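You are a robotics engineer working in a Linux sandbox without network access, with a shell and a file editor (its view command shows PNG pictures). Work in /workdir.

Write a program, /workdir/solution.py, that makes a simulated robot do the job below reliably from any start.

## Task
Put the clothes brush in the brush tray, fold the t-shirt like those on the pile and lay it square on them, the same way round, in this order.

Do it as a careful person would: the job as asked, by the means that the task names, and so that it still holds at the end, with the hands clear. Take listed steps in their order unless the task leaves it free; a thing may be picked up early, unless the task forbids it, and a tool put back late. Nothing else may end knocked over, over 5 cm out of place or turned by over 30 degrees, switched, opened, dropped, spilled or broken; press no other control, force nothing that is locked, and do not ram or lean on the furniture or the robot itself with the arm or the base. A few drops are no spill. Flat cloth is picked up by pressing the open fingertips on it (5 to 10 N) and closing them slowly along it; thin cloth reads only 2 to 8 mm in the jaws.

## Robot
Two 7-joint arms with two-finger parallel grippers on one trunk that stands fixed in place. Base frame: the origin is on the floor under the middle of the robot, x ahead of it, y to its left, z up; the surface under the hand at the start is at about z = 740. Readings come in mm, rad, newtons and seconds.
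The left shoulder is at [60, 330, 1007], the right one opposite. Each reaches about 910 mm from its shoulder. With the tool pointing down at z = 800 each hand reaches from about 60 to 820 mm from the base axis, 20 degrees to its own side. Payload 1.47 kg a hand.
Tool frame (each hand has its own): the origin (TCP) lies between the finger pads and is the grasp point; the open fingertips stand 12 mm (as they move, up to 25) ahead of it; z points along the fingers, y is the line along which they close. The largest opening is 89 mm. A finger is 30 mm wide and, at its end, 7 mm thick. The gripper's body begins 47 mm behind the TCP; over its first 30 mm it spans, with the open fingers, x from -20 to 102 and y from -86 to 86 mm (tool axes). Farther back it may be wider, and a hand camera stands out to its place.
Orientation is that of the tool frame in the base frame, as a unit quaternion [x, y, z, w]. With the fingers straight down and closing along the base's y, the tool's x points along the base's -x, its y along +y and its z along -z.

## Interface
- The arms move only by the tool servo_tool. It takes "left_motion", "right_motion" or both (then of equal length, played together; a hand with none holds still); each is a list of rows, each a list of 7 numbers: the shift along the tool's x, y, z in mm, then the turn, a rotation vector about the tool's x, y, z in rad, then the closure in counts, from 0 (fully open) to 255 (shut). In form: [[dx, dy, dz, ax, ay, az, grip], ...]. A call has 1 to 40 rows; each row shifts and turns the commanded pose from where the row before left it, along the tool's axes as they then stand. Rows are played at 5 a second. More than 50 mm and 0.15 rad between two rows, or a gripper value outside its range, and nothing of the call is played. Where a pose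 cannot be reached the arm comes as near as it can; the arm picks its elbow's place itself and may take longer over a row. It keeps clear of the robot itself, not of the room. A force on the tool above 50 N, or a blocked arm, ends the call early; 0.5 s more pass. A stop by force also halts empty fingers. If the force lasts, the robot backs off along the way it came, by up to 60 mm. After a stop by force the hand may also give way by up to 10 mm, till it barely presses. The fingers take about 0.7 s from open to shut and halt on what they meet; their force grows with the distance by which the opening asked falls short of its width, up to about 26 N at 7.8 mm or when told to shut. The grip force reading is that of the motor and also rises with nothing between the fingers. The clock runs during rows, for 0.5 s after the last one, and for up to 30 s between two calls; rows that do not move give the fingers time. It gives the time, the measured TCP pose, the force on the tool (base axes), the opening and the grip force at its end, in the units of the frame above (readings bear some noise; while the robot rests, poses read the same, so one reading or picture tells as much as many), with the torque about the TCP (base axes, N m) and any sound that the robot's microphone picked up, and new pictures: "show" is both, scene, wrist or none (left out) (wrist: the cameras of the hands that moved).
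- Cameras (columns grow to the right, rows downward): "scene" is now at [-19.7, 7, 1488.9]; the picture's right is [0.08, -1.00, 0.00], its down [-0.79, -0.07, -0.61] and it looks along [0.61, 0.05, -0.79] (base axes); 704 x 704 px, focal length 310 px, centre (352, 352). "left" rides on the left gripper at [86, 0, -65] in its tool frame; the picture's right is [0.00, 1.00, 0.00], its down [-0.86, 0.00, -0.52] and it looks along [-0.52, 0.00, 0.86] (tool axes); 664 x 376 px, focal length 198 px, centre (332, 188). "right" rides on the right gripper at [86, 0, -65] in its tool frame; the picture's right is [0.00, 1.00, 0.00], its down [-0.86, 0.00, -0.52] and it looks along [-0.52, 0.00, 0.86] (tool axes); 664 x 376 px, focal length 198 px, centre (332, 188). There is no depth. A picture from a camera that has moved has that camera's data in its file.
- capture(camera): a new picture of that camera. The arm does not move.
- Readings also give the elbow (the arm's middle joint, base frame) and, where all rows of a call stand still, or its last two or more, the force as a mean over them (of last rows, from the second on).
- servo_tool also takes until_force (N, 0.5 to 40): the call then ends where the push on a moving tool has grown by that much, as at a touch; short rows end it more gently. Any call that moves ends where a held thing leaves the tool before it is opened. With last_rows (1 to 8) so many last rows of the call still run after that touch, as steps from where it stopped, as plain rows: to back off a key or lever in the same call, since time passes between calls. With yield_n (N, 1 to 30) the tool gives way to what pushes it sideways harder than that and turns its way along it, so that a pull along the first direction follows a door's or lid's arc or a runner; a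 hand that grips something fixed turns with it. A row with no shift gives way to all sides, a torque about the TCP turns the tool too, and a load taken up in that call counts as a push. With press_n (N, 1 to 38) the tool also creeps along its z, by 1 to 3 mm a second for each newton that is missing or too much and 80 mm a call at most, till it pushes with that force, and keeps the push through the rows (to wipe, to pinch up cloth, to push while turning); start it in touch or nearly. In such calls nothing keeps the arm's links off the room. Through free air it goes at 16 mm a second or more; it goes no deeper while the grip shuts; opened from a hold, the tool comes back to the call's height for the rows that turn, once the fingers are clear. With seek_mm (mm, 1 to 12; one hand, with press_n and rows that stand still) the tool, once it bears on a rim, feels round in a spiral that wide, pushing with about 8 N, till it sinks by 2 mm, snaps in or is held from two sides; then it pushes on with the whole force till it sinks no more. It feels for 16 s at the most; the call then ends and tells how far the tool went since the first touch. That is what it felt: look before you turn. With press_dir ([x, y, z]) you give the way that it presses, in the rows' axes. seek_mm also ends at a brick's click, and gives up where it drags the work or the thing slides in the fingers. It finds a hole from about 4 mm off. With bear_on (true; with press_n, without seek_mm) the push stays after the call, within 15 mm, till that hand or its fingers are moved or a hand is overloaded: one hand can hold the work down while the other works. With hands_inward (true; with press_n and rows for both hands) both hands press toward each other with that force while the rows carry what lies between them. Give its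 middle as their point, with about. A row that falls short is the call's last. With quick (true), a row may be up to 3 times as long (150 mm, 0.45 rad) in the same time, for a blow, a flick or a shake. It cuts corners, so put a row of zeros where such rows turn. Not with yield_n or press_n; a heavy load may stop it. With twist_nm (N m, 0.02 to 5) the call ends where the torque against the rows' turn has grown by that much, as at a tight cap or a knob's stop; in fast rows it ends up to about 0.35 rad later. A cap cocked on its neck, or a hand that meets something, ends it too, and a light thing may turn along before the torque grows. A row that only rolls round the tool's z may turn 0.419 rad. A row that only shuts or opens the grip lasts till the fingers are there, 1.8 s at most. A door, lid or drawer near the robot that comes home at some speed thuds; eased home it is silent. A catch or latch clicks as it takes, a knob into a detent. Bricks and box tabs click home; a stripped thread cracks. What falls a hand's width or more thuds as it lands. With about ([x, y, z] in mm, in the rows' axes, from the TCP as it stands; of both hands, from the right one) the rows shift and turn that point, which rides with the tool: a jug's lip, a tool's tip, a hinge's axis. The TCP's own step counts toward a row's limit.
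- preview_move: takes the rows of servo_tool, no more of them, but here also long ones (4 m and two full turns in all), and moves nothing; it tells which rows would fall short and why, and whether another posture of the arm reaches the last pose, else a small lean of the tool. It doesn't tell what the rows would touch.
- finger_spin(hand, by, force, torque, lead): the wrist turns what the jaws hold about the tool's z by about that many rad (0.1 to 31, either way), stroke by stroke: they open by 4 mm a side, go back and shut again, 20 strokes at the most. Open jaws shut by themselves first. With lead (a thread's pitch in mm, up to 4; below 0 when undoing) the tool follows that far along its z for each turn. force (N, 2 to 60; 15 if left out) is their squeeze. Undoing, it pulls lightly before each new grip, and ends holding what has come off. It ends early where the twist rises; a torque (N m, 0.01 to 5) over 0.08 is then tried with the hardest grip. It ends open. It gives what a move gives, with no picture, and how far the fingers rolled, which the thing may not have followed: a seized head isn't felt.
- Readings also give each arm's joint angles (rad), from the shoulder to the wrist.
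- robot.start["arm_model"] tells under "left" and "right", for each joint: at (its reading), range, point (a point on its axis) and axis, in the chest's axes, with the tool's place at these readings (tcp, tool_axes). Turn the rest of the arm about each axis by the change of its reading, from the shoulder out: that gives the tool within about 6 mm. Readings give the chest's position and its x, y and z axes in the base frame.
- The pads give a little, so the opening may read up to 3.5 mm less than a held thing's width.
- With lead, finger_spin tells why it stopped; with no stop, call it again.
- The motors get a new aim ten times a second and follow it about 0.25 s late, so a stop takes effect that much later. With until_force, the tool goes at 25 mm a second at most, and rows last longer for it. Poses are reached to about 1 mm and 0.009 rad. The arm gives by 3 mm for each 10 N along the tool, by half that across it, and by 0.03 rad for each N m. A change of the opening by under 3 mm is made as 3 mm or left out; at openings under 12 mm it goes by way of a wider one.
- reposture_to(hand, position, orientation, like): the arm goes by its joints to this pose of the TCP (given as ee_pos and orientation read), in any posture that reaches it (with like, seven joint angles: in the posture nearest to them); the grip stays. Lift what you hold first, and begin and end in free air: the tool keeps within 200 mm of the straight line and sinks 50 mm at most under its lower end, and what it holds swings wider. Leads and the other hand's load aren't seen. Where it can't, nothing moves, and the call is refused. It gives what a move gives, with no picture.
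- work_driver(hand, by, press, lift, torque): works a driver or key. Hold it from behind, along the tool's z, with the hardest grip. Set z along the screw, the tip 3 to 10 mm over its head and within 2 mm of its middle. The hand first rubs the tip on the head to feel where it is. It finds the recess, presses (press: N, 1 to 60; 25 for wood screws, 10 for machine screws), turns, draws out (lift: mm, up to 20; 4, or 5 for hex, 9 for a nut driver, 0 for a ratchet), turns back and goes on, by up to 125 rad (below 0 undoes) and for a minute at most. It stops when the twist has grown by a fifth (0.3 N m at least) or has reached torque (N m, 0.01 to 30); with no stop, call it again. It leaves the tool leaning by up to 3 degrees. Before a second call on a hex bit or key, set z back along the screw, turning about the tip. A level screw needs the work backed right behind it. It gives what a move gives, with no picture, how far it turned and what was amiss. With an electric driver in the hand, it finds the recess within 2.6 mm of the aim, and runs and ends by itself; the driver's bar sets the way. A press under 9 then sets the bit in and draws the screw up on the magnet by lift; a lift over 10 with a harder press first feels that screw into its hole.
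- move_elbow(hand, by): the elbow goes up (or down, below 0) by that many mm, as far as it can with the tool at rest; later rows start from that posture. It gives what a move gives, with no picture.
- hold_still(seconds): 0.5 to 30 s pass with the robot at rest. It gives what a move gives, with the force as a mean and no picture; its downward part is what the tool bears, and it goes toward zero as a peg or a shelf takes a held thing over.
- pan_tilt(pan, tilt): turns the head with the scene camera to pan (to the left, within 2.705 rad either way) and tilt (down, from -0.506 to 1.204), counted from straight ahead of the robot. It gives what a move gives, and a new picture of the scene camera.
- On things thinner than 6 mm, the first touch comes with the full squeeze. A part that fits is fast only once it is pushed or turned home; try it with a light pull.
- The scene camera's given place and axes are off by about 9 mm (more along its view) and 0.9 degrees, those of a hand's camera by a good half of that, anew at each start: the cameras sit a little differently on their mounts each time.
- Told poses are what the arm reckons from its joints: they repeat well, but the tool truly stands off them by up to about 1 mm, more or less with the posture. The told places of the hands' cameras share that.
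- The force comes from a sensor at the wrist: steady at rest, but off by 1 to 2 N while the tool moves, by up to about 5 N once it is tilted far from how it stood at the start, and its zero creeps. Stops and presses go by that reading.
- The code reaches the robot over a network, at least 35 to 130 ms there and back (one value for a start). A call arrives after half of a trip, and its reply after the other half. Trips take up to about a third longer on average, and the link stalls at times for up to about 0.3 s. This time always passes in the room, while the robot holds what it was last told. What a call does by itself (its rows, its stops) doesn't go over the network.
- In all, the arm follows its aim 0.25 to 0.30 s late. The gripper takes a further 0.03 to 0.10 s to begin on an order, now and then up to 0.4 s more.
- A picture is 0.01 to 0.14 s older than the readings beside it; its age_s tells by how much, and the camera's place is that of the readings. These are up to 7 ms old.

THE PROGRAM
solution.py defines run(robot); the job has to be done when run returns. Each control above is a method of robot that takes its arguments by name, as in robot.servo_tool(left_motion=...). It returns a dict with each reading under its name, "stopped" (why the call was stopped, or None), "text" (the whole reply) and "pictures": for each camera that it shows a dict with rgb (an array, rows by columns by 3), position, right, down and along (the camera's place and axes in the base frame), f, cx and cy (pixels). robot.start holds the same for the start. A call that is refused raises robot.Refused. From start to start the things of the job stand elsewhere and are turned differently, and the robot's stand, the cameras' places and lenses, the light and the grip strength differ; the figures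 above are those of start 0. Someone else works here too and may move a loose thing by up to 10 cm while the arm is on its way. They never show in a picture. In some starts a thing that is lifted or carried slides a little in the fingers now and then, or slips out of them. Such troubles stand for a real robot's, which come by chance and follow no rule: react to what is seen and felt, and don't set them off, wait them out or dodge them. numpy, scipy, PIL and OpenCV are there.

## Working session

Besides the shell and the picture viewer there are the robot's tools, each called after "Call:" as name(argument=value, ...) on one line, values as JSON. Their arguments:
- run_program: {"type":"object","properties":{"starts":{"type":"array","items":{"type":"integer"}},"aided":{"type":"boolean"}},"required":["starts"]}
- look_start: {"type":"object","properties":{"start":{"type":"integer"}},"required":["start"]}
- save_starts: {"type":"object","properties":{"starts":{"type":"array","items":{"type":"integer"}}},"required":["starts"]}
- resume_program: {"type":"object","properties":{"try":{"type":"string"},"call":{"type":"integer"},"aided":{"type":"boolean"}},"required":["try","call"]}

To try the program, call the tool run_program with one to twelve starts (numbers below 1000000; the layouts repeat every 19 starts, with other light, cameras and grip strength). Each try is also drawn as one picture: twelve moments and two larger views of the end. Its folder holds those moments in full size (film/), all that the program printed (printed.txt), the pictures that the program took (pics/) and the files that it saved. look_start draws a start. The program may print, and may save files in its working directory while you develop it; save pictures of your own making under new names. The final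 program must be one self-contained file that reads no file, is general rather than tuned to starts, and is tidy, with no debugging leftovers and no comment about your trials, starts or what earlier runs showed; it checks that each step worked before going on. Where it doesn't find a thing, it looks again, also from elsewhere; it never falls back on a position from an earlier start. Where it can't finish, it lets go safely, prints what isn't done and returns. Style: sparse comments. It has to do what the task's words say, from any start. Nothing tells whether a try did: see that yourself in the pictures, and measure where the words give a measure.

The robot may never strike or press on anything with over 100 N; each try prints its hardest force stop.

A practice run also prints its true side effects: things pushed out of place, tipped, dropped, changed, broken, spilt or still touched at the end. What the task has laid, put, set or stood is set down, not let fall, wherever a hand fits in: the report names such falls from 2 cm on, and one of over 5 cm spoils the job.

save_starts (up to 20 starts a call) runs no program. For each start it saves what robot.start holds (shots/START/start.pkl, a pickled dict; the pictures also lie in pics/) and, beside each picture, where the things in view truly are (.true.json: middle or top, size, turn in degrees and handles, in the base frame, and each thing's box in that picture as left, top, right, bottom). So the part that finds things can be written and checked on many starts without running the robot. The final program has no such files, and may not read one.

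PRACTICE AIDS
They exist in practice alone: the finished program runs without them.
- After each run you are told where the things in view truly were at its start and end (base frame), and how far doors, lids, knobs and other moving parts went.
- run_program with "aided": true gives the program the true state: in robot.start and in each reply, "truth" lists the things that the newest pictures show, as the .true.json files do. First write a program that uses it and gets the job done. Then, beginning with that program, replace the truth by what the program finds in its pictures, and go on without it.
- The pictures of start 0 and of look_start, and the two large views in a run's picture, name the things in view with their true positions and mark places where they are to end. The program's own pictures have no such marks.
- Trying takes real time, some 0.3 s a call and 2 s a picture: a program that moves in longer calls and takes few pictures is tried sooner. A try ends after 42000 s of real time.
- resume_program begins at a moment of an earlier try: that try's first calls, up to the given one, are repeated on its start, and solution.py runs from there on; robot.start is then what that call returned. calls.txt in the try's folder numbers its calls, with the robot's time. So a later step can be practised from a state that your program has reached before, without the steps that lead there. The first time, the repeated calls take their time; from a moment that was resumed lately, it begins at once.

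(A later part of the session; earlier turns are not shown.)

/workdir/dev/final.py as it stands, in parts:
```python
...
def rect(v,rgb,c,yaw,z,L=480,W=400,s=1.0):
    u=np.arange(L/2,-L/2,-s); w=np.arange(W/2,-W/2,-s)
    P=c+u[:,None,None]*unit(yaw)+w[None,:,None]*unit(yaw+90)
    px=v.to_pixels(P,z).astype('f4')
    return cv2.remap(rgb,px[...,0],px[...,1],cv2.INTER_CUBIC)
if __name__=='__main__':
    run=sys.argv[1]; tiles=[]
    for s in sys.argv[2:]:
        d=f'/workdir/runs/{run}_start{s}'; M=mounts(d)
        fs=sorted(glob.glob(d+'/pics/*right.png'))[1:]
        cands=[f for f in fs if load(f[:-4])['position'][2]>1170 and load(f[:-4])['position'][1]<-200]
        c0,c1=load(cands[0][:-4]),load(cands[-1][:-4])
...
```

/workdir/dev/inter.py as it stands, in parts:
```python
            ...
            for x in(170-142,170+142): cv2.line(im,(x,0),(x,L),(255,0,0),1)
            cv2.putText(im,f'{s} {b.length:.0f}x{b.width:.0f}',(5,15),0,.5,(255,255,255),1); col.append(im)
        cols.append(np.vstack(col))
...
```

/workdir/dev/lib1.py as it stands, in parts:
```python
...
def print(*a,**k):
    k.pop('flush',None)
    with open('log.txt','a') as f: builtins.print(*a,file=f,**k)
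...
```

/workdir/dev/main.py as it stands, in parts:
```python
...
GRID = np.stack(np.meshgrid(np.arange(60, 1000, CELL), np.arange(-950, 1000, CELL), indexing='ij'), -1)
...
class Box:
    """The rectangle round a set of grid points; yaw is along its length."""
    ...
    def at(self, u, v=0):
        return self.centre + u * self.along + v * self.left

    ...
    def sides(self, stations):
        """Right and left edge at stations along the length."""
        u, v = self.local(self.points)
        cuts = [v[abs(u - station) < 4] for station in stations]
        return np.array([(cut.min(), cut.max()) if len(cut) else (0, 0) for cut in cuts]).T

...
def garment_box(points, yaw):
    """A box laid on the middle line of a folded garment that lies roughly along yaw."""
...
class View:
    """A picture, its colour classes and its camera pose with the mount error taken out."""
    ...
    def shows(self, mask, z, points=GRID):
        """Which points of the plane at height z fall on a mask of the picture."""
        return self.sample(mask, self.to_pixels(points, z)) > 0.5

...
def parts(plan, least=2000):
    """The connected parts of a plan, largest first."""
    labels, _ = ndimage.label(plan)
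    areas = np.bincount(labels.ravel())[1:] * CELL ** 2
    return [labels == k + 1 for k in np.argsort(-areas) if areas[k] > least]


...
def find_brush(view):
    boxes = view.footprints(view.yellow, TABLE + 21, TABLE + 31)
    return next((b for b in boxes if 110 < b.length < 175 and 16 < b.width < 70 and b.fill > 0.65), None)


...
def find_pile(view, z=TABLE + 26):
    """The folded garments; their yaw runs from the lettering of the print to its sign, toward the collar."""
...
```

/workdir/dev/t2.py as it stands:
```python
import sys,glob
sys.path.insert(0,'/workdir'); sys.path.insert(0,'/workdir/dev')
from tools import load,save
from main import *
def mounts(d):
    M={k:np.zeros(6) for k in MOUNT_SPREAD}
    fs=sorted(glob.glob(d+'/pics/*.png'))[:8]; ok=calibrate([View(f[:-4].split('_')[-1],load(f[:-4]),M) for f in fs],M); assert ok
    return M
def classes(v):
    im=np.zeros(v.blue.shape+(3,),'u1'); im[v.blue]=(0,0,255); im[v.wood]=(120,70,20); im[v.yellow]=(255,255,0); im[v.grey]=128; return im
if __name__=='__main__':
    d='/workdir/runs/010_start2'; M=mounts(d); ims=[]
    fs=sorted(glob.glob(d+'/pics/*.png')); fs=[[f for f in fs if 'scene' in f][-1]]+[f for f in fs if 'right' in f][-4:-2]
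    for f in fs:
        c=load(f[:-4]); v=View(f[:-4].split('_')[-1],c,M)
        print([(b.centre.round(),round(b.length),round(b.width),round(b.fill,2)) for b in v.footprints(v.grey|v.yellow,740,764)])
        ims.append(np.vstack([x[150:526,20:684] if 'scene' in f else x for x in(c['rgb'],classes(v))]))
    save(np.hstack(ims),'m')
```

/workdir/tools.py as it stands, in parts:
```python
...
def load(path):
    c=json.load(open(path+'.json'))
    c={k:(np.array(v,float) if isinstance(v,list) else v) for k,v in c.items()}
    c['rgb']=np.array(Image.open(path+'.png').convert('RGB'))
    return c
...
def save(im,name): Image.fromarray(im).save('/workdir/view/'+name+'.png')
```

Call:
run_program(starts=[224,225,226,227,228,229,230,231,232,233,234,235])

```text
start 224: the program ran to its end; ended at 313 s after 149 calls; force stops 0; side effects: none; picture: runs/022_start224/film.png
truly, at the start (base frame, mm): clothes brush middle [480.0, 621.0, 756.0], turned -11.0 degrees; brush tray top [695.0, -362.0, 744.0], turned -77.0 degrees; blue t-shirt middle [565.0, 170.0, 742.0], its own corners (two of the hem, then the upper outer ends) [[198.0, -79.0, 742.0], [198.0, 419.0, 742.0], [748.0, 532.0, 741.0], [747.0, -192.0, 741.0]], the middle of its top edge [878.0, 170.0, 742.0], 100% lying open; folded blue t-shirt middle [391.0, -322.0, 769.0], turned -89.0 degrees; folded blue t-shirt middle [397.0, -318.0, 749.0], turned -91.0 degrees
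truly, at the end (base frame, mm): clothes brush middle [696.0, -362.0, 760.0], turned -78.0 degrees; brush tray top [695.0, -362.0, 744.0], turned -77.0 degrees; blue t-shirt middle [381.0, -327.0, 795.0], its own corners (two of the hem, then the upper outer ends) [[481.0, -283.0, 785.0], [487.0, -372.0, 791.0], [449.0, -282.0, 801.0], [481.0, -341.0, 802.0]], the middle of its top edge [581.0, -333.0, 775.0], 29% lying open; folded blue t-shirt middle [391.0, -322.0, 769.0], turned -89.0 degrees; folded blue t-shirt middle [397.0, -318.0, 749.0], turned -91.0 degrees
Edges beyond those of the pile (collar, fold, left, right): 6, 2, -8, 3 mm
Size over that of the pile (mean length, width): 11, -8 mm
Done: the brush is in the tray and the folded shirt lies on the pile.

start 225: the program ran to its end; ended at 303 s after 149 calls; force stops 0; side effects: none; picture: runs/022_start225/film.png
truly, at the start (base frame, mm): clothes brush middle [539.0, 575.0, 756.0], turned 21.0 degrees; brush tray top [721.0, -397.0, 744.0], turned -83.0 degrees; blue t-shirt middle [565.0, 170.0, 742.0], its own corners (two of the hem, then the upper outer ends) [[198.0, -79.0, 742.0], [198.0, 419.0, 742.0], [748.0, 532.0, 741.0], [747.0, -192.0, 741.0]], the middle of its top edge [878.0, 170.0, 742.0], 100% lying open; folded blue t-shirt middle [391.0, -322.0, 769.0], turned -89.0 degrees; folded blue t-shirt middle [397.0, -318.0, 749.0], turned -91.0 degrees
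truly, at the end (base frame, mm): clothes brush middle [723.0, -399.0, 760.0], turned -83.0 degrees; brush tray top [721.0, -397.0, 744.0], turned -83.0 degrees; blue t-shirt middle [383.0, -326.0, 792.0], its own corners (two of the hem, then the upper outer ends) [[510.0, -207.0, 789.0], [499.0, -375.0, 787.0], [461.0, -310.0, 786.0], [485.0, -347.0, 796.0]], the middle of its top edge [575.0, -347.0, 781.0], 30% lying open; folded blue t-shirt middle [391.0, -322.0, 769.0], turned -89.0 degrees; folded blue t-shirt middle [397.0, -318.0, 749.0], turned -91.0 degrees
Edges beyond those of the pile (collar, fold, left, right): 11, 3, 6, 6 mm
Size over that of the pile (mean length, width): -3, 15 mm
Done: the brush is in the tray and the folded shirt lies on the pile.

start 226: the program ran to its end; ended at 335 s after 165 calls; force stops 0; side effects: none; picture: runs/022_start226/film.png
truly, at the start (base frame, mm): clothes brush middle [458.0, 537.0, 756.0], turned 20.0 degrees; brush tray top [685.0, -402.0, 744.0], turned -81.0 degrees; blue t-shirt middle [565.0, 170.0, 742.0], its own corners (two of the hem, then the upper outer ends) [[198.0, -79.0, 742.0], [198.0, 419.0, 742.0], [748.0, 532.0, 741.0], [747.0, -192.0, 741.0]], the middle of its top edge [878.0, 170.0, 742.0], 100% lying open; folded blue t-shirt middle [391.0, -322.0, 769.0], turned -89.0 degrees; folded blue t-shirt middle [397.0, -318.0, 749.0], turned -91.0 degrees
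truly, at the end (base frame, mm): clothes brush middle [687.0, -402.0, 760.0], turned -81.0 degrees; brush tray top [685.0, -402.0, 744.0], turned -81.0 degrees; blue t-shirt middle [384.0, -321.0, 795.0], its own corners (two of the hem, then the upper outer ends) [[494.0, -244.0, 792.0], [487.0, -388.0, 793.0], [456.0, -319.0, 786.0], [476.0, -327.0, 784.0]], the middle of its top edge [569.0, -305.0, 782.0], 29% lying open; folded blue t-shirt middle [391.0, -322.0, 769.0], turned -89.0 degrees; folded blue t-shirt middle [397.0, -318.0, 749.0], turned -91.0 degrees
Edges beyond those of the pile (collar, fold, left, right): 8, 3, -2, -5 mm
Size over that of the pile (mean length, width): 8, -5 mm
Done: the brush is in the tray and the folded shirt lies on the pile.

start 227: the program ran to its end; ended at 313 s after 149 calls; force stops 0; side effects: none; picture: runs/022_start227/film.png
truly, at the start (base frame, mm): clothes brush middle [453.0, 628.0, 756.0], turned -3.0 degrees; brush tray top [717.0, -444.0, 744.0], turned -107.0 degrees; blue t-shirt middle [565.0, 120.0, 742.0], its own corners (two of the hem, then the upper outer ends) [[198.0, -129.0, 742.0], [198.0, 369.0, 742.0], [748.0, 482.0, 741.0], [747.0, -242.0, 741.0]], the middle of its top edge [878.0, 120.0, 742.0], 100% lying open; folded blue t-shirt middle [394.0, -387.0, 769.0], turned -88.0 degrees; folded blue t-shirt middle [398.0, -382.0, 749.0], turned -90.0 degrees
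truly, at the end (base frame, mm): clothes brush middle [720.0, -443.0, 760.0], turned -107.0 degrees; brush tray top [717.0, -444.0, 744.0], turned -107.0 degrees; blue t-shirt middle [379.0, -392.0, 794.0], its own corners (two of the hem, then the upper outer ends) [[488.0, -333.0, 789.0], [495.0, -451.0, 791.0], [453.0, -382.0, 791.0], [485.0, -382.0, 797.0]], the middle of its top edge [575.0, -402.0, 781.0], 29% lying open; folded blue t-shirt middle [394.0, -387.0, 769.0], turned -88.0 degrees; folded blue t-shirt middle [398.0, -382.0, 749.0], turned -90.0 degrees
Edges beyond those of the pile (collar, fold, left, right): 4, 8, -8, 8 mm
Size over that of the pile (mean length, width): 12, -4 mm
Done: the brush is in the tray and the folded shirt lies on the pile.

start 228: the program ran to its end; ended at 306 s after 149 calls; force stops 0; side effects: none; picture: runs/022_start228/film.png
truly, at the start (base frame, mm): clothes brush middle [340.0, 405.0, 756.0], turned -20.0 degrees; brush tray top [703.0, -500.0, 744.0], turned -79.0 degrees; blue t-shirt middle [565.0, 70.0, 742.0], its own corners (two of the hem, then the upper outer ends) [[198.0, -179.0, 742.0], [198.0, 319.0, 742.0], [748.0, 432.0, 741.0], [747.0, -292.0, 741.0]], the middle of its top edge [878.0, 70.0, 742.0], 100% lying open; folded blue t-shirt middle [391.0, -422.0, 769.0], turned -89.0 degrees; folded blue t-shirt middle [397.0, -418.0, 749.0], turned -91.0 degrees
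truly, at the end (base frame, mm): clothes brush middle [705.0, -501.0, 760.0], turned -79.0 degrees; brush tray top [703.0, -500.0, 744.0], turned -79.0 degrees; blue t-shirt middle [378.0, -428.0, 794.0], its own corners (two of the hem, then the upper outer ends) [[491.0, -369.0, 789.0], [484.0, -501.0, 791.0], [454.0, -423.0, 785.0], [480.0, -447.0, 803.0]], the middle of its top edge [565.0, -418.0, 781.0], 29% lying open; folded blue t-shirt middle [391.0, -422.0, 769.0], turned -89.0 degrees; folded blue t-shirt middle [397.0, -418.0, 749.0], turned -91.0 degrees
Edges beyond those of the pile (collar, fold, left, right): 9, 7, -6, 4 mm
Size over that of the pile (mean length, width): 14, -6 mm
Done: the brush is in the tray and the folded shirt lies on the pile.

start 229: the program ran to its end; ended at 356 s after 181 calls; force stops 0; side effects: none; picture: runs/022_start229/film.png
truly, at the start (base frame, mm): clothes brush middle [485.0, 525.0, 756.0], turned 12.0 degrees; brush tray top [700.0, -373.0, 744.0], turned -84.0 degrees; blue t-shirt middle [565.0, 120.0, 742.0], its own corners (two of the hem, then the upper outer ends) [[198.0, -129.0, 742.0], [198.0, 369.0, 742.0], [748.0, 482.0, 741.0], [747.0, -242.0, 741.0]], the middle of its top edge [878.0, 120.0, 742.0], 100% lying open; folded blue t-shirt middle [391.0, -369.0, 769.0], turned -89.0 degrees; folded blue t-shirt middle [396.0, -365.0, 749.0], turned -92.0 degrees
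truly, at the end (base frame, mm): clothes brush middle [703.0, -372.0, 760.0], turned -85.0 degrees; brush tray top [700.0, -373.0, 744.0], turned -84.0 degrees; blue t-shirt middle [371.0, -371.0, 793.0], its own corners (two of the hem, then the upper outer ends) [[492.0, -303.0, 783.0], [473.0, -468.0, 798.0], [440.0, -378.0, 787.0], [480.0, -373.0, 802.0]], the middle of its top edge [569.0, -380.0, 781.0], 30% lying open; folded blue t-shirt middle [391.0, -369.0, 769.0], turned -89.0 degrees; folded blue t-shirt middle [396.0, -365.0, 749.0], turned -92.0 degrees
Edges beyond those of the pile (collar, fold, left, right): 5, 12, -4, -1 mm
Size over that of the pile (mean length, width): 13, -5 mm
Done: the brush is in the tray and the folded shirt lies on the pile.

start 230: the program ran to its end; ended at 311 s after 149 calls; force stops 0; side effects: none; picture: runs/022_start230/film.png
truly, at the start (base frame, mm): clothes brush middle [436.0, 474.0, 756.0], turned 0.0 degrees; brush tray top [743.0, -330.0, 744.0], turned -99.0 degrees; blue t-shirt middle [565.0, 170.0, 742.0], its own corners (two of the hem, then the upper outer ends) [[198.0, -79.0, 742.0], [198.0, 419.0, 742.0], [748.0, 532.0, 741.0], [747.0, -192.0, 741.0]], the middle of its top edge [878.0, 170.0, 742.0], 100% lying open; folded blue t-shirt middle [393.0, -332.0, 769.0], turned -87.0 degrees; folded blue t-shirt middle [397.0, -325.0, 749.0], turned -90.0 degrees
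truly, at the end (base frame, mm): clothes brush middle [743.0, -331.0, 760.0], turned -100.0 degrees; brush tray top [743.0, -330.0, 744.0], turned -99.0 degrees; blue t-shirt middle [374.0, -335.0, 794.0], its own corners (two of the hem, then the upper outer ends) [[477.0, -268.0, 784.0], [503.0, -396.0, 791.0], [456.0, -309.0, 795.0], [471.0, -338.0, 802.0]], the middle of its top edge [562.0, -338.0, 781.0], 29% lying open; folded blue t-shirt middle [393.0, -332.0, 769.0], turned -87.0 degrees; folded blue t-shirt middle [397.0, -325.0, 749.0], turned -90.0 degrees
Edges beyond those of the pile (collar, fold, left, right): 3, 12, -4, -1 mm
Size over that of the pile (mean length, width): 9, -4 mm
Done: the brush is in the tray and the folded shirt lies on the pile.

start 231: the program ran to its end; ended at 318 s after 149 calls; force stops 0; side effects: none; picture: runs/022_start231/film.png
truly, at the start (base frame, mm): clothes brush middle [351.0, 616.0, 756.0], turned 147.0 degrees; brush tray top [742.0, -282.0, 744.0], turned -53.0 degrees; blue t-shirt middle [565.0, 220.0, 742.0], its own corners (two of the hem, then the upper outer ends) [[198.0, -29.0, 742.0], [198.0, 469.0, 742.0], [748.0, 582.0, 741.0], [747.0, -142.0, 741.0]], the middle of its top edge [878.0, 220.0, 742.0], 100% lying open; folded blue t-shirt middle [391.0, -272.0, 769.0], turned -89.0 degrees; folded blue t-shirt middle [397.0, -268.0, 749.0], turned -91.0 degrees
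truly, at the end (base frame, mm): clothes brush middle [743.0, -282.0, 760.0], turned 128.0 degrees; brush tray top [742.0, -282.0, 744.0], turned -53.0 degrees; blue t-shirt middle [376.0, -274.0, 795.0], its own corners (two of the hem, then the upper outer ends) [[498.0, -172.0, 790.0], [500.0, -346.0, 791.0], [446.0, -259.0, 792.0], [469.0, -275.0, 800.0]], the middle of its top edge [572.0, -270.0, 781.0], 29% lying open; folded blue t-shirt middle [391.0, -272.0, 769.0], turned -89.0 degrees; folded blue t-shirt middle [397.0, -268.0, 749.0], turned -91.0 degrees
Edges beyond those of the pile (collar, fold, left, right): 4, 11, 5, -2 mm
Size over that of the pile (mean length, width): 6, 1 mm
Done: the brush is in the tray and the folded shirt lies on the pile.

start 232: the program ran to its end; ended at 319 s after 149 calls; force stops 0; side effects: none; picture: runs/022_start232/film.png
truly, at the start (base frame, mm): clothes brush middle [405.0, 485.0, 756.0], turned 151.0 degrees; brush tray top [740.0, -472.0, 744.0], turned -86.0 degrees; blue t-shirt middle [565.0, 70.0, 742.0], its own corners (two of the hem, then the upper outer ends) [[198.0, -179.0, 742.0], [198.0, 319.0, 742.0], [748.0, 432.0, 741.0], [747.0, -292.0, 741.0]], the middle of its top edge [878.0, 70.0, 742.0], 100% lying open; folded blue t-shirt middle [389.0, -421.0, 769.0], turned -90.0 degrees; folded blue t-shirt middle [394.0, -418.0, 749.0], turned -93.0 degrees
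truly, at the end (base frame, mm): clothes brush middle [743.0, -473.0, 760.0], turned 95.0 degrees; brush tray top [740.0, -472.0, 744.0], turned -86.0 degrees; blue t-shirt middle [376.0, -425.0, 792.0], its own corners (two of the hem, then the upper outer ends) [[488.0, -338.0, 785.0], [483.0, -490.0, 795.0], [444.0, -421.0, 785.0], [494.0, -415.0, 787.0]], the middle of its top edge [579.0, -438.0, 778.0], 30% lying open; folded blue t-shirt middle [389.0, -421.0, 769.0], turned -90.0 degrees; folded blue t-shirt middle [394.0, -418.0, 749.0], turned -93.0 degrees
Edges beyond those of the pile (collar, fold, left, right): 3, 5, -3, -1 mm
Size over that of the pile (mean length, width): 8, -1 mm
Done: the brush is in the tray and the folded shirt lies on the pile.

start 233: the program ran to its end; ended at 300 s after 149 calls; force stops 0; side effects: none; picture: runs/022_start233/film.png
truly, at the start (base frame, mm): clothes brush middle [514.0, 483.0, 756.0], turned 21.0 degrees; brush tray top [689.0, -372.0, 744.0], turned -80.0 degrees; blue t-shirt middle [565.0, 170.0, 742.0], its own corners (two of the hem, then the upper outer ends) [[198.0, -79.0, 742.0], [198.0, 419.0, 742.0], [748.0, 532.0, 741.0], [747.0, -192.0, 741.0]], the middle of its top edge [878.0, 170.0, 742.0], 100% lying open; folded blue t-shirt middle [389.0, -340.0, 769.0], turned -89.0 degrees; folded blue t-shirt middle [395.0, -336.0, 749.0], turned -92.0 degrees; brush tray middle [689.0, -372.0, 752.0], turned -80.0 degrees
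truly, at the end (base frame, mm): clothes brush middle [690.0, -373.0, 760.0], turned -80.0 degrees; brush tray top [689.0, -372.0, 744.0], turned -80.0 degrees; blue t-shirt middle [377.0, -341.0, 793.0], its own corners (two of the hem, then the upper outer ends) [[479.0, -284.0, 787.0], [501.0, -460.0, 784.0], [468.0, -307.0, 781.0], [469.0, -360.0, 794.0]], the middle of its top edge [577.0, -333.0, 779.0], 30% lying open; folded blue t-shirt middle [389.0, -340.0, 769.0], turned -89.0 degrees; folded blue t-shirt middle [395.0, -336.0, 749.0], turned -92.0 degrees
Edges beyond those of the pile (collar, fold, left, right): 5, 10, -3, 7 mm
Size over that of the pile (mean length, width): 12, 2 mm
Done: the brush is in the tray and the folded shirt lies on the pile.

start 234: the program ran to its end; ended at 301 s after 149 calls; force stops 0; side effects: none; picture: runs/022_start234/film.png
truly, at the start (base frame, mm): clothes brush middle [326.0, 409.0, 756.0], turned 1.0 degrees; brush tray top [760.0, -391.0, 744.0], turned -64.0 degrees; blue t-shirt middle [565.0, 120.0, 742.0], its own corners (two of the hem, then the upper outer ends) [[198.0, -129.0, 742.0], [198.0, 369.0, 742.0], [748.0, 482.0, 741.0], [747.0, -242.0, 741.0]], the middle of its top edge [878.0, 120.0, 742.0], 100% lying open; folded blue t-shirt middle [391.0, -375.0, 769.0], turned -89.0 degrees; folded blue t-shirt middle [397.0, -370.0, 749.0], turned -91.0 degrees; brush tray middle [760.0, -391.0, 752.0], turned -64.0 degrees
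truly, at the end (base frame, mm): clothes brush middle [760.0, -392.0, 760.0], turned -64.0 degrees; brush tray top [760.0, -391.0, 744.0], turned -64.0 degrees; blue t-shirt middle [381.0, -377.0, 795.0], its own corners (two of the hem, then the upper outer ends) [[499.0, -292.0, 784.0], [498.0, -434.0, 788.0], [451.0, -349.0, 789.0], [490.0, -390.0, 798.0]], the middle of its top edge [567.0, -377.0, 781.0], 28% lying open; folded blue t-shirt middle [391.0, -375.0, 769.0], turned -89.0 degrees; folded blue t-shirt middle [397.0, -370.0, 749.0], turned -91.0 degrees
Edges beyond those of the pile (collar, fold, left, right): 1, 5, -7, 1 mm
Size over that of the pile (mean length, width): 7, -5 mm
Done: the brush is in the tray and the folded shirt lies on the pile.

start 235: the program ran to its end; ended at 312 s after 149 calls; force stops 0; side effects: none; picture: runs/022_start235/film.png
truly, at the start (base frame, mm): clothes brush middle [429.0, 494.0, 756.0], turned 49.0 degrees; brush tray top [687.0, -448.0, 744.0], turned -90.0 degrees; blue t-shirt middle [565.0, 70.0, 742.0], its own corners (two of the hem, then the upper outer ends) [[198.0, -179.0, 742.0], [198.0, 319.0, 742.0], [748.0, 432.0, 741.0], [747.0, -292.0, 741.0]], the middle of its top edge [878.0, 70.0, 742.0], 100% lying open; folded blue t-shirt middle [391.0, -422.0, 769.0], turned -89.0 degrees; folded blue t-shirt middle [397.0, -418.0, 749.0], turned -91.0 degrees
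truly, at the end (base frame, mm): clothes brush middle [688.0, -448.0, 760.0], turned -90.0 degrees; brush tray top [687.0, -448.0, 744.0], turned -90.0 degrees; blue t-shirt middle [375.0, -425.0, 794.0], its own corners (two of the hem, then the upper outer ends) [[487.0, -344.0, 783.0], [505.0, -486.0, 789.0], [470.0, -420.0, 797.0], [473.0, -426.0, 809.0]], the middle of its top edge [563.0, -409.0, 781.0], 29% lying open; folded blue t-shirt middle [391.0, -422.0, 769.0], turned -89.0 degrees; folded blue t-shirt middle [397.0, -418.0, 749.0], turned -91.0 degrees; brush tray middle [687.0, -448.0, 752.0], turned -90.0 degrees
Edges beyond those of the pile (collar, fold, left, right): 4, 11, -2, -2 mm
Size over that of the pile (mean length, width): 11, -1 mm
Done: the brush is in the tray and the folded shirt lies on the pile.
```

```bash
cd /workdir/dev; md5sum ../solution.py main.py main021.py; z=797 python final.py 022 224 225 226 227 228 229 230 231 232 233 234 235; cp ../view/m.png ../view/final022.png; python - <<'E'
from t2 import *
for s in (226,229):
    d=f'/workdir/runs/022_start{s}'; M=mounts(d); last=None
    for f in sorted(glob.glob(d+'/pics/*.png'))[8:36]:
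        if 'scene' in f:
            b=find_brush(View('scene',load(f[:-4]),M)); print(s,f[-13:-4],b and (b.centre.round().tolist(),round(b.yaw)))
    print(' '.join(f"{l.split()[0]}:{l.split()[1]}:{l.split()[3][0]}" for l in open(d+'/calls.txt').read().split('\n')[21:76]))
E
```

```text
d6a0ac2f7c842638d684888b044ed779  ../solution.py
d6a0ac2f7c842638d684888b044ed779  main.py
d6a0ac2f7c842638d684888b044ed779  main021.py
226 014_scene ([455.0, 532.0], 20)
226 016_scene ([454.0, 532.0], 20)
226 034_scene ([597.0, 0.0], 0)
226 036_scene ([597.0, 0.0], 0)
226 053_scene ([603.0, -93.0], 0)
226 055_scene ([603.0, -93.0], 0)
226 077_scene ([690.0, -403.0], -82)
226 079_scene ([690.0, -403.0], -82)
226 081_scene ([690.0, -403.0], -82)
226 083_scene ([690.0, -403.0], -82)
226 088_scene ([690.0, -404.0], -82)
226 107_scene ([690.0, -403.0], -81)
22:27.5:s 23:27.6:c 24:33.3:s 25:35.3:s 26:36.6:s 27:37.8:s 28:41.5:s 29:41.6:c 30:42.6:s 31:42.7:c 32:43.7:s 33:47.5:s 34:47.6:c 35:49.0:s 36:49.1:c 37:50.0:s 38:52.5:s 39:53.7:s 40:53.8:c 41:56.2:s 42:57.7:s 43:58.9:s 44:62.8:s 45:62.9:c 46:64.7:s 47:64.8:c 48:65.8:s 49:69.2:s 50:69.3:c 51:70.8:s 52:70.9:c 53:72.4:s 54:74.9:s 55:76.2:s 56:76.3:c 57:80.5:s 58:80.6:c 59:80.7:c 60:82.0:s 61:85.3:s 62:86.5:s 63:87.8:s 64:91.1:s 65:91.2:c 66:93.0:s 67:93.1:c 68:94.1:s 69:94.2:c 70:95.2:s 71:95.3:c 72:98.0:s 73:98.2:c 74:130.6:s 75:130.8:c 76:132.3:r
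229 014_scene ([481.0, 522.0], 11)
229 016_scene ([481.0, 521.0], 11)
229 033_scene ([509.0, 401.0], 8)
229 035_scene ([510.0, 401.0], 9)
229 051_scene ([521.0, 339.0], 9)
229 053_scene ([521.0, 339.0], 9)
229 071_scene ([598.0, -1.0], 0)
229 073_scene ([598.0, -1.0], 0)
229 096_scene ([704.0, -375.0], -86)
229 098_scene ([705.0, -375.0], -85)
229 100_scene ([704.0, -375.0], -86)
229 102_scene ([705.0, -375.0], -85)
229 107_scene ([704.0, -375.0], -86)
22:27.6:s 23:27.7:c 24:29.8:s 25:31.4:s 26:32.7:s 27:35.3:s 28:35.4:c 29:37.2:s 30:37.3:c 31:38.2:s 32:40.3:s 33:40.4:c 34:41.7:s 35:41.8:c 36:43.3:s 37:45.7:s 38:47.5:s 39:47.6:c 40:49.1:s 41:50.5:s 42:51.8:s 43:54.1:s 44:54.2:c 45:55.2:s 46:55.3:c 47:56.2:s 48:58.6:s 49:58.7:c 50:60.1:s 51:60.2:c 52:61.6:s 53:63.9:s 54:65.7:s 55:65.8:c 56:69.7:s 57:72.0:s 58:73.3:s 59:75.3:s 60:79.0:s 61:79.0:c 62:80.8:s 63:80.9:c 64:81.9:s 65:85.6:s 66:85.7:c 67:87.0:s 68:87.1:c 69:88.6:s 70:91.1:s 71:92.9:s 72:93.0:c 73:97.8:s 74:97.9:c 75:98.0:c 76:99.3:s
```

View /workdir/view/final022.png

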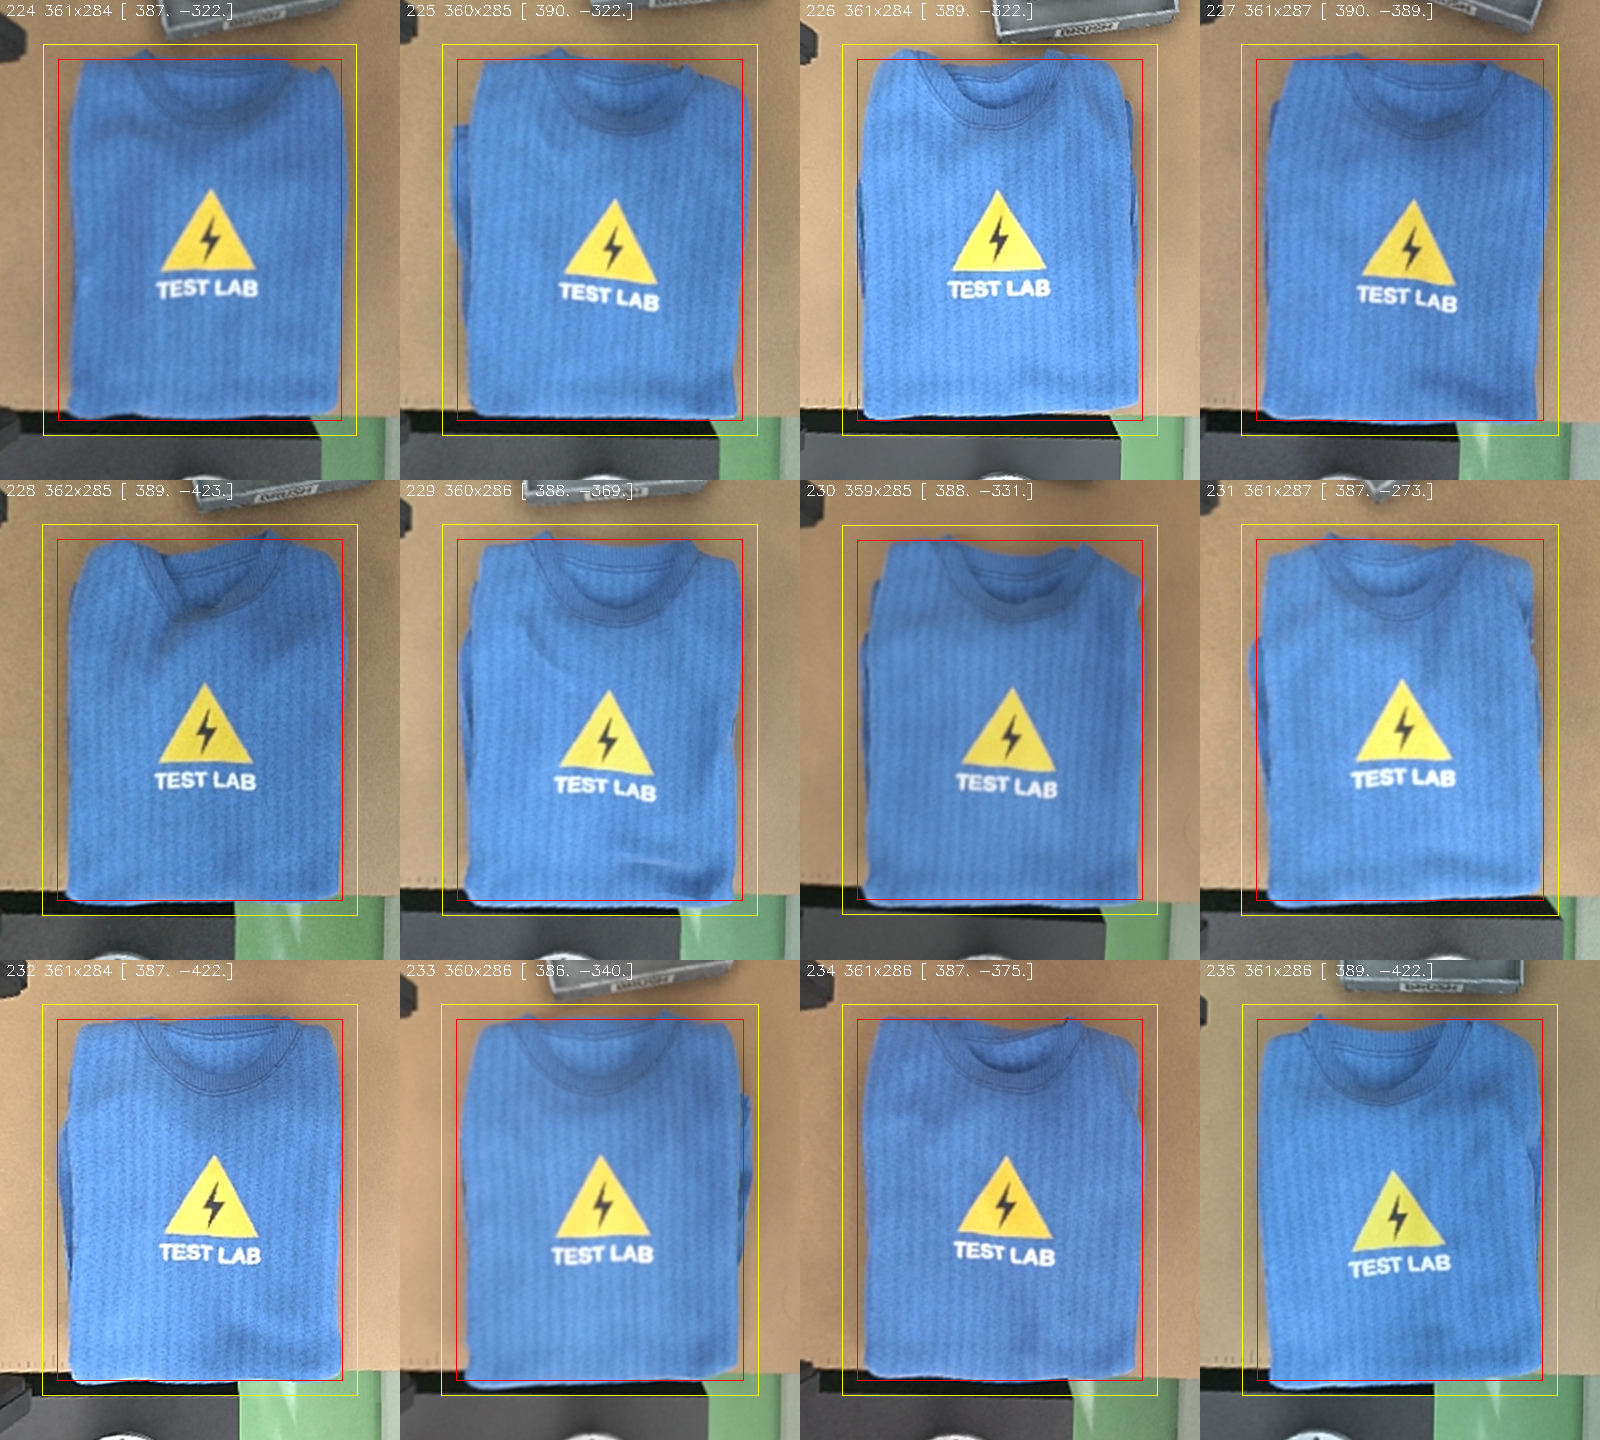

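```bash
cd /workdir/dev; cat > b8.py <<'E'
from final import *
T=[]
for run,s,side in (('022',225,1),('021',212,1),('022',233,-1),('022',231,1),('022',228,1)):
    d=f'/workdir/runs/{run}_start{s}'; M=mounts(d)
    fs=sorted(glob.glob(d+'/pics/*right.png'))[1:]
    cands=[f for f in fs if load(f[:-4])['position'][2]>1170 and load(f[:-4])['position'][1]<-200]
    c0,c1=load(cands[0][:-4]),load(cands[-1][:-4]); v0,v1=View('right',c0,M),View('right',c1,M); p=find_pile(v0,766)
    im=rect(v1,c1['rgb'],p.at(0,side*125),p.yaw,797,L=420,W=110,s=1/3)
    im=np.clip((im.astype('f4')-im.mean())*1.5+128,0,255).astype('u1')
    for k in range(0,110,10): cv2.line(im,(k*3,0),(k*3,14),(255,255,255),1)
    for y in range(150,1260,150):
        for k in range(0,110,5): cv2.line(im,(k*3,y),(k*3,y+(8 if k%10==0 else 4)),(255,255,0),1)
    cv2.putText(im,str(s),(5,35),0,.7,(255,255,255),2); T.append(im)
save(np.hstack(T),'m')
for run,ss in (('021',range(212,224)),('022',range(224,236))):
    for s in ss:
        d=f'/workdir/runs/{run}_start{s}'; M=mounts(d); fs=sorted(glob.glob(d+'/pics/*right.png'))[1:]
        cands=[f for f in fs if load(f[:-4])['position'][2]>1170 and load(f[:-4])['position'][1]<-200]
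        l=find_pile(View('right',load(cands[-1][:-4]),M),797); p=find_pile(View('right',load(cands[0][:-4]),M),766); b=Box(l.points,p.yaw)
        r,le=b.sides(np.arange(-150,140,5.)); print(s,'beyond median side L %.0f R %.0f'%(le.max()-np.median(le),np.median(r)-r.min()),end=' | ' if s%3!=1 else '\n')
E
python b8.py
```

```text
212 beyond median side L 13 R 5 | 213 beyond median side L 4 R 6 | 214 beyond median side L 5 R 10
215 beyond median side L 2 R 5 | 216 beyond median side L 2 R 6 | 217 beyond median side L 7 R 8
218 beyond median side L 4 R 9 | 219 beyond median side L 9 R 4 | 220 beyond median side L 5 R 4
221 beyond median side L 5 R 5 | 222 beyond median side L 3 R 5 | 223 beyond median side L 2 R 6
224 beyond median side L 2 R 3 | 225 beyond median side L 12 R 6 | 226 beyond median side L 5 R 2
227 beyond median side L 2 R 10 | 228 beyond median side L 2 R 5 | 229 beyond median side L 7 R 6
230 beyond median side L 4 R 4 | 231 beyond median side L 13 R 3 | 232 beyond median side L 9 R 4
233 beyond median side L 4 R 8 | 234 beyond median side L 4 R 5 | 235 beyond median side L 3 R 5
```

View /workdir/view/m.png

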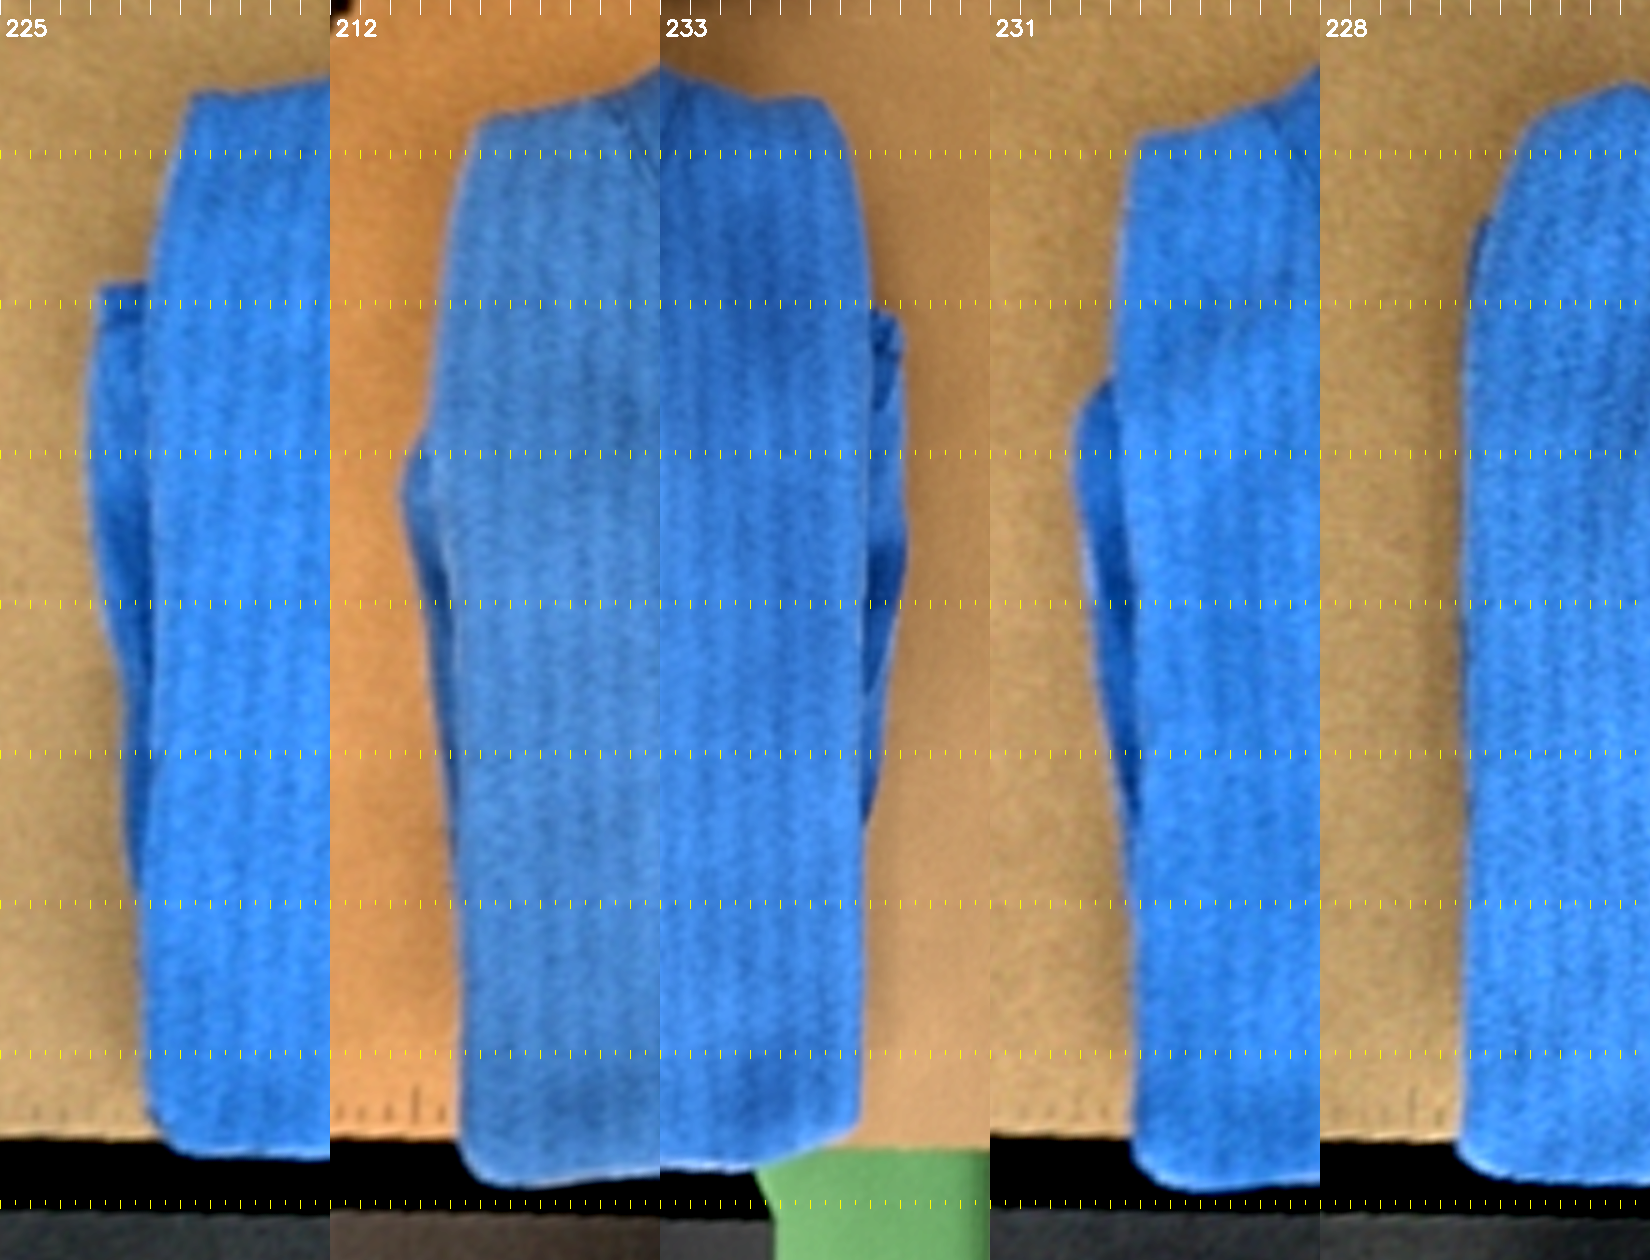

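```bash
cd /workdir/dev; cat > b9.py <<'E'
from final import *
def pack(d,M):
    fs=sorted(glob.glob(d+'/pics/*right.png'))
    f=[f for f in fs if abs(load(f[:-4])['position'][2]-1150)<8 and abs(load(f[:-4])['position'][1]-60)<140][-1]
    c=load(f[:-4]); v=View('right',c,M)
    P=[GRID[p] for p in parts(v.shows(v.blue,754),50000)]; P=max(P,key=lambda p:p[:,1].mean())
    return v,c,garment_box(P,150)
if __name__=='__main__':
    T=[]
    for a in sys.argv[1:]:
        run,s=a.split(':'); d=f'/workdir/runs/{run}_start{s}'; M=mounts(d); v,c,b=pack(d,M)
        im=rect(v,c['rgb'],b.centre,b.yaw,754,L=420,W=340,s=0.85)
        im=np.clip((im.astype('f4')-im.mean())*1.5+128,0,255).astype('u1')
        cv2.line(im,(200,0),(200,500),(255,255,0),1)
        cv2.putText(im,f'{s} {b.length:.0f}x{b.width:.0f}',(5,15),0,.5,(255,255,255),1); T.append(im)
    save(np.vstack([np.hstack(T[i:i+4]) for i in range(0,len(T),4)]),'m')
E
python b9.py 022:225 022:231 021:212 022:233 021:218 021:219 021:220 022:232 022:224 022:234 021:217 021:222
```

```text
(no output)
```

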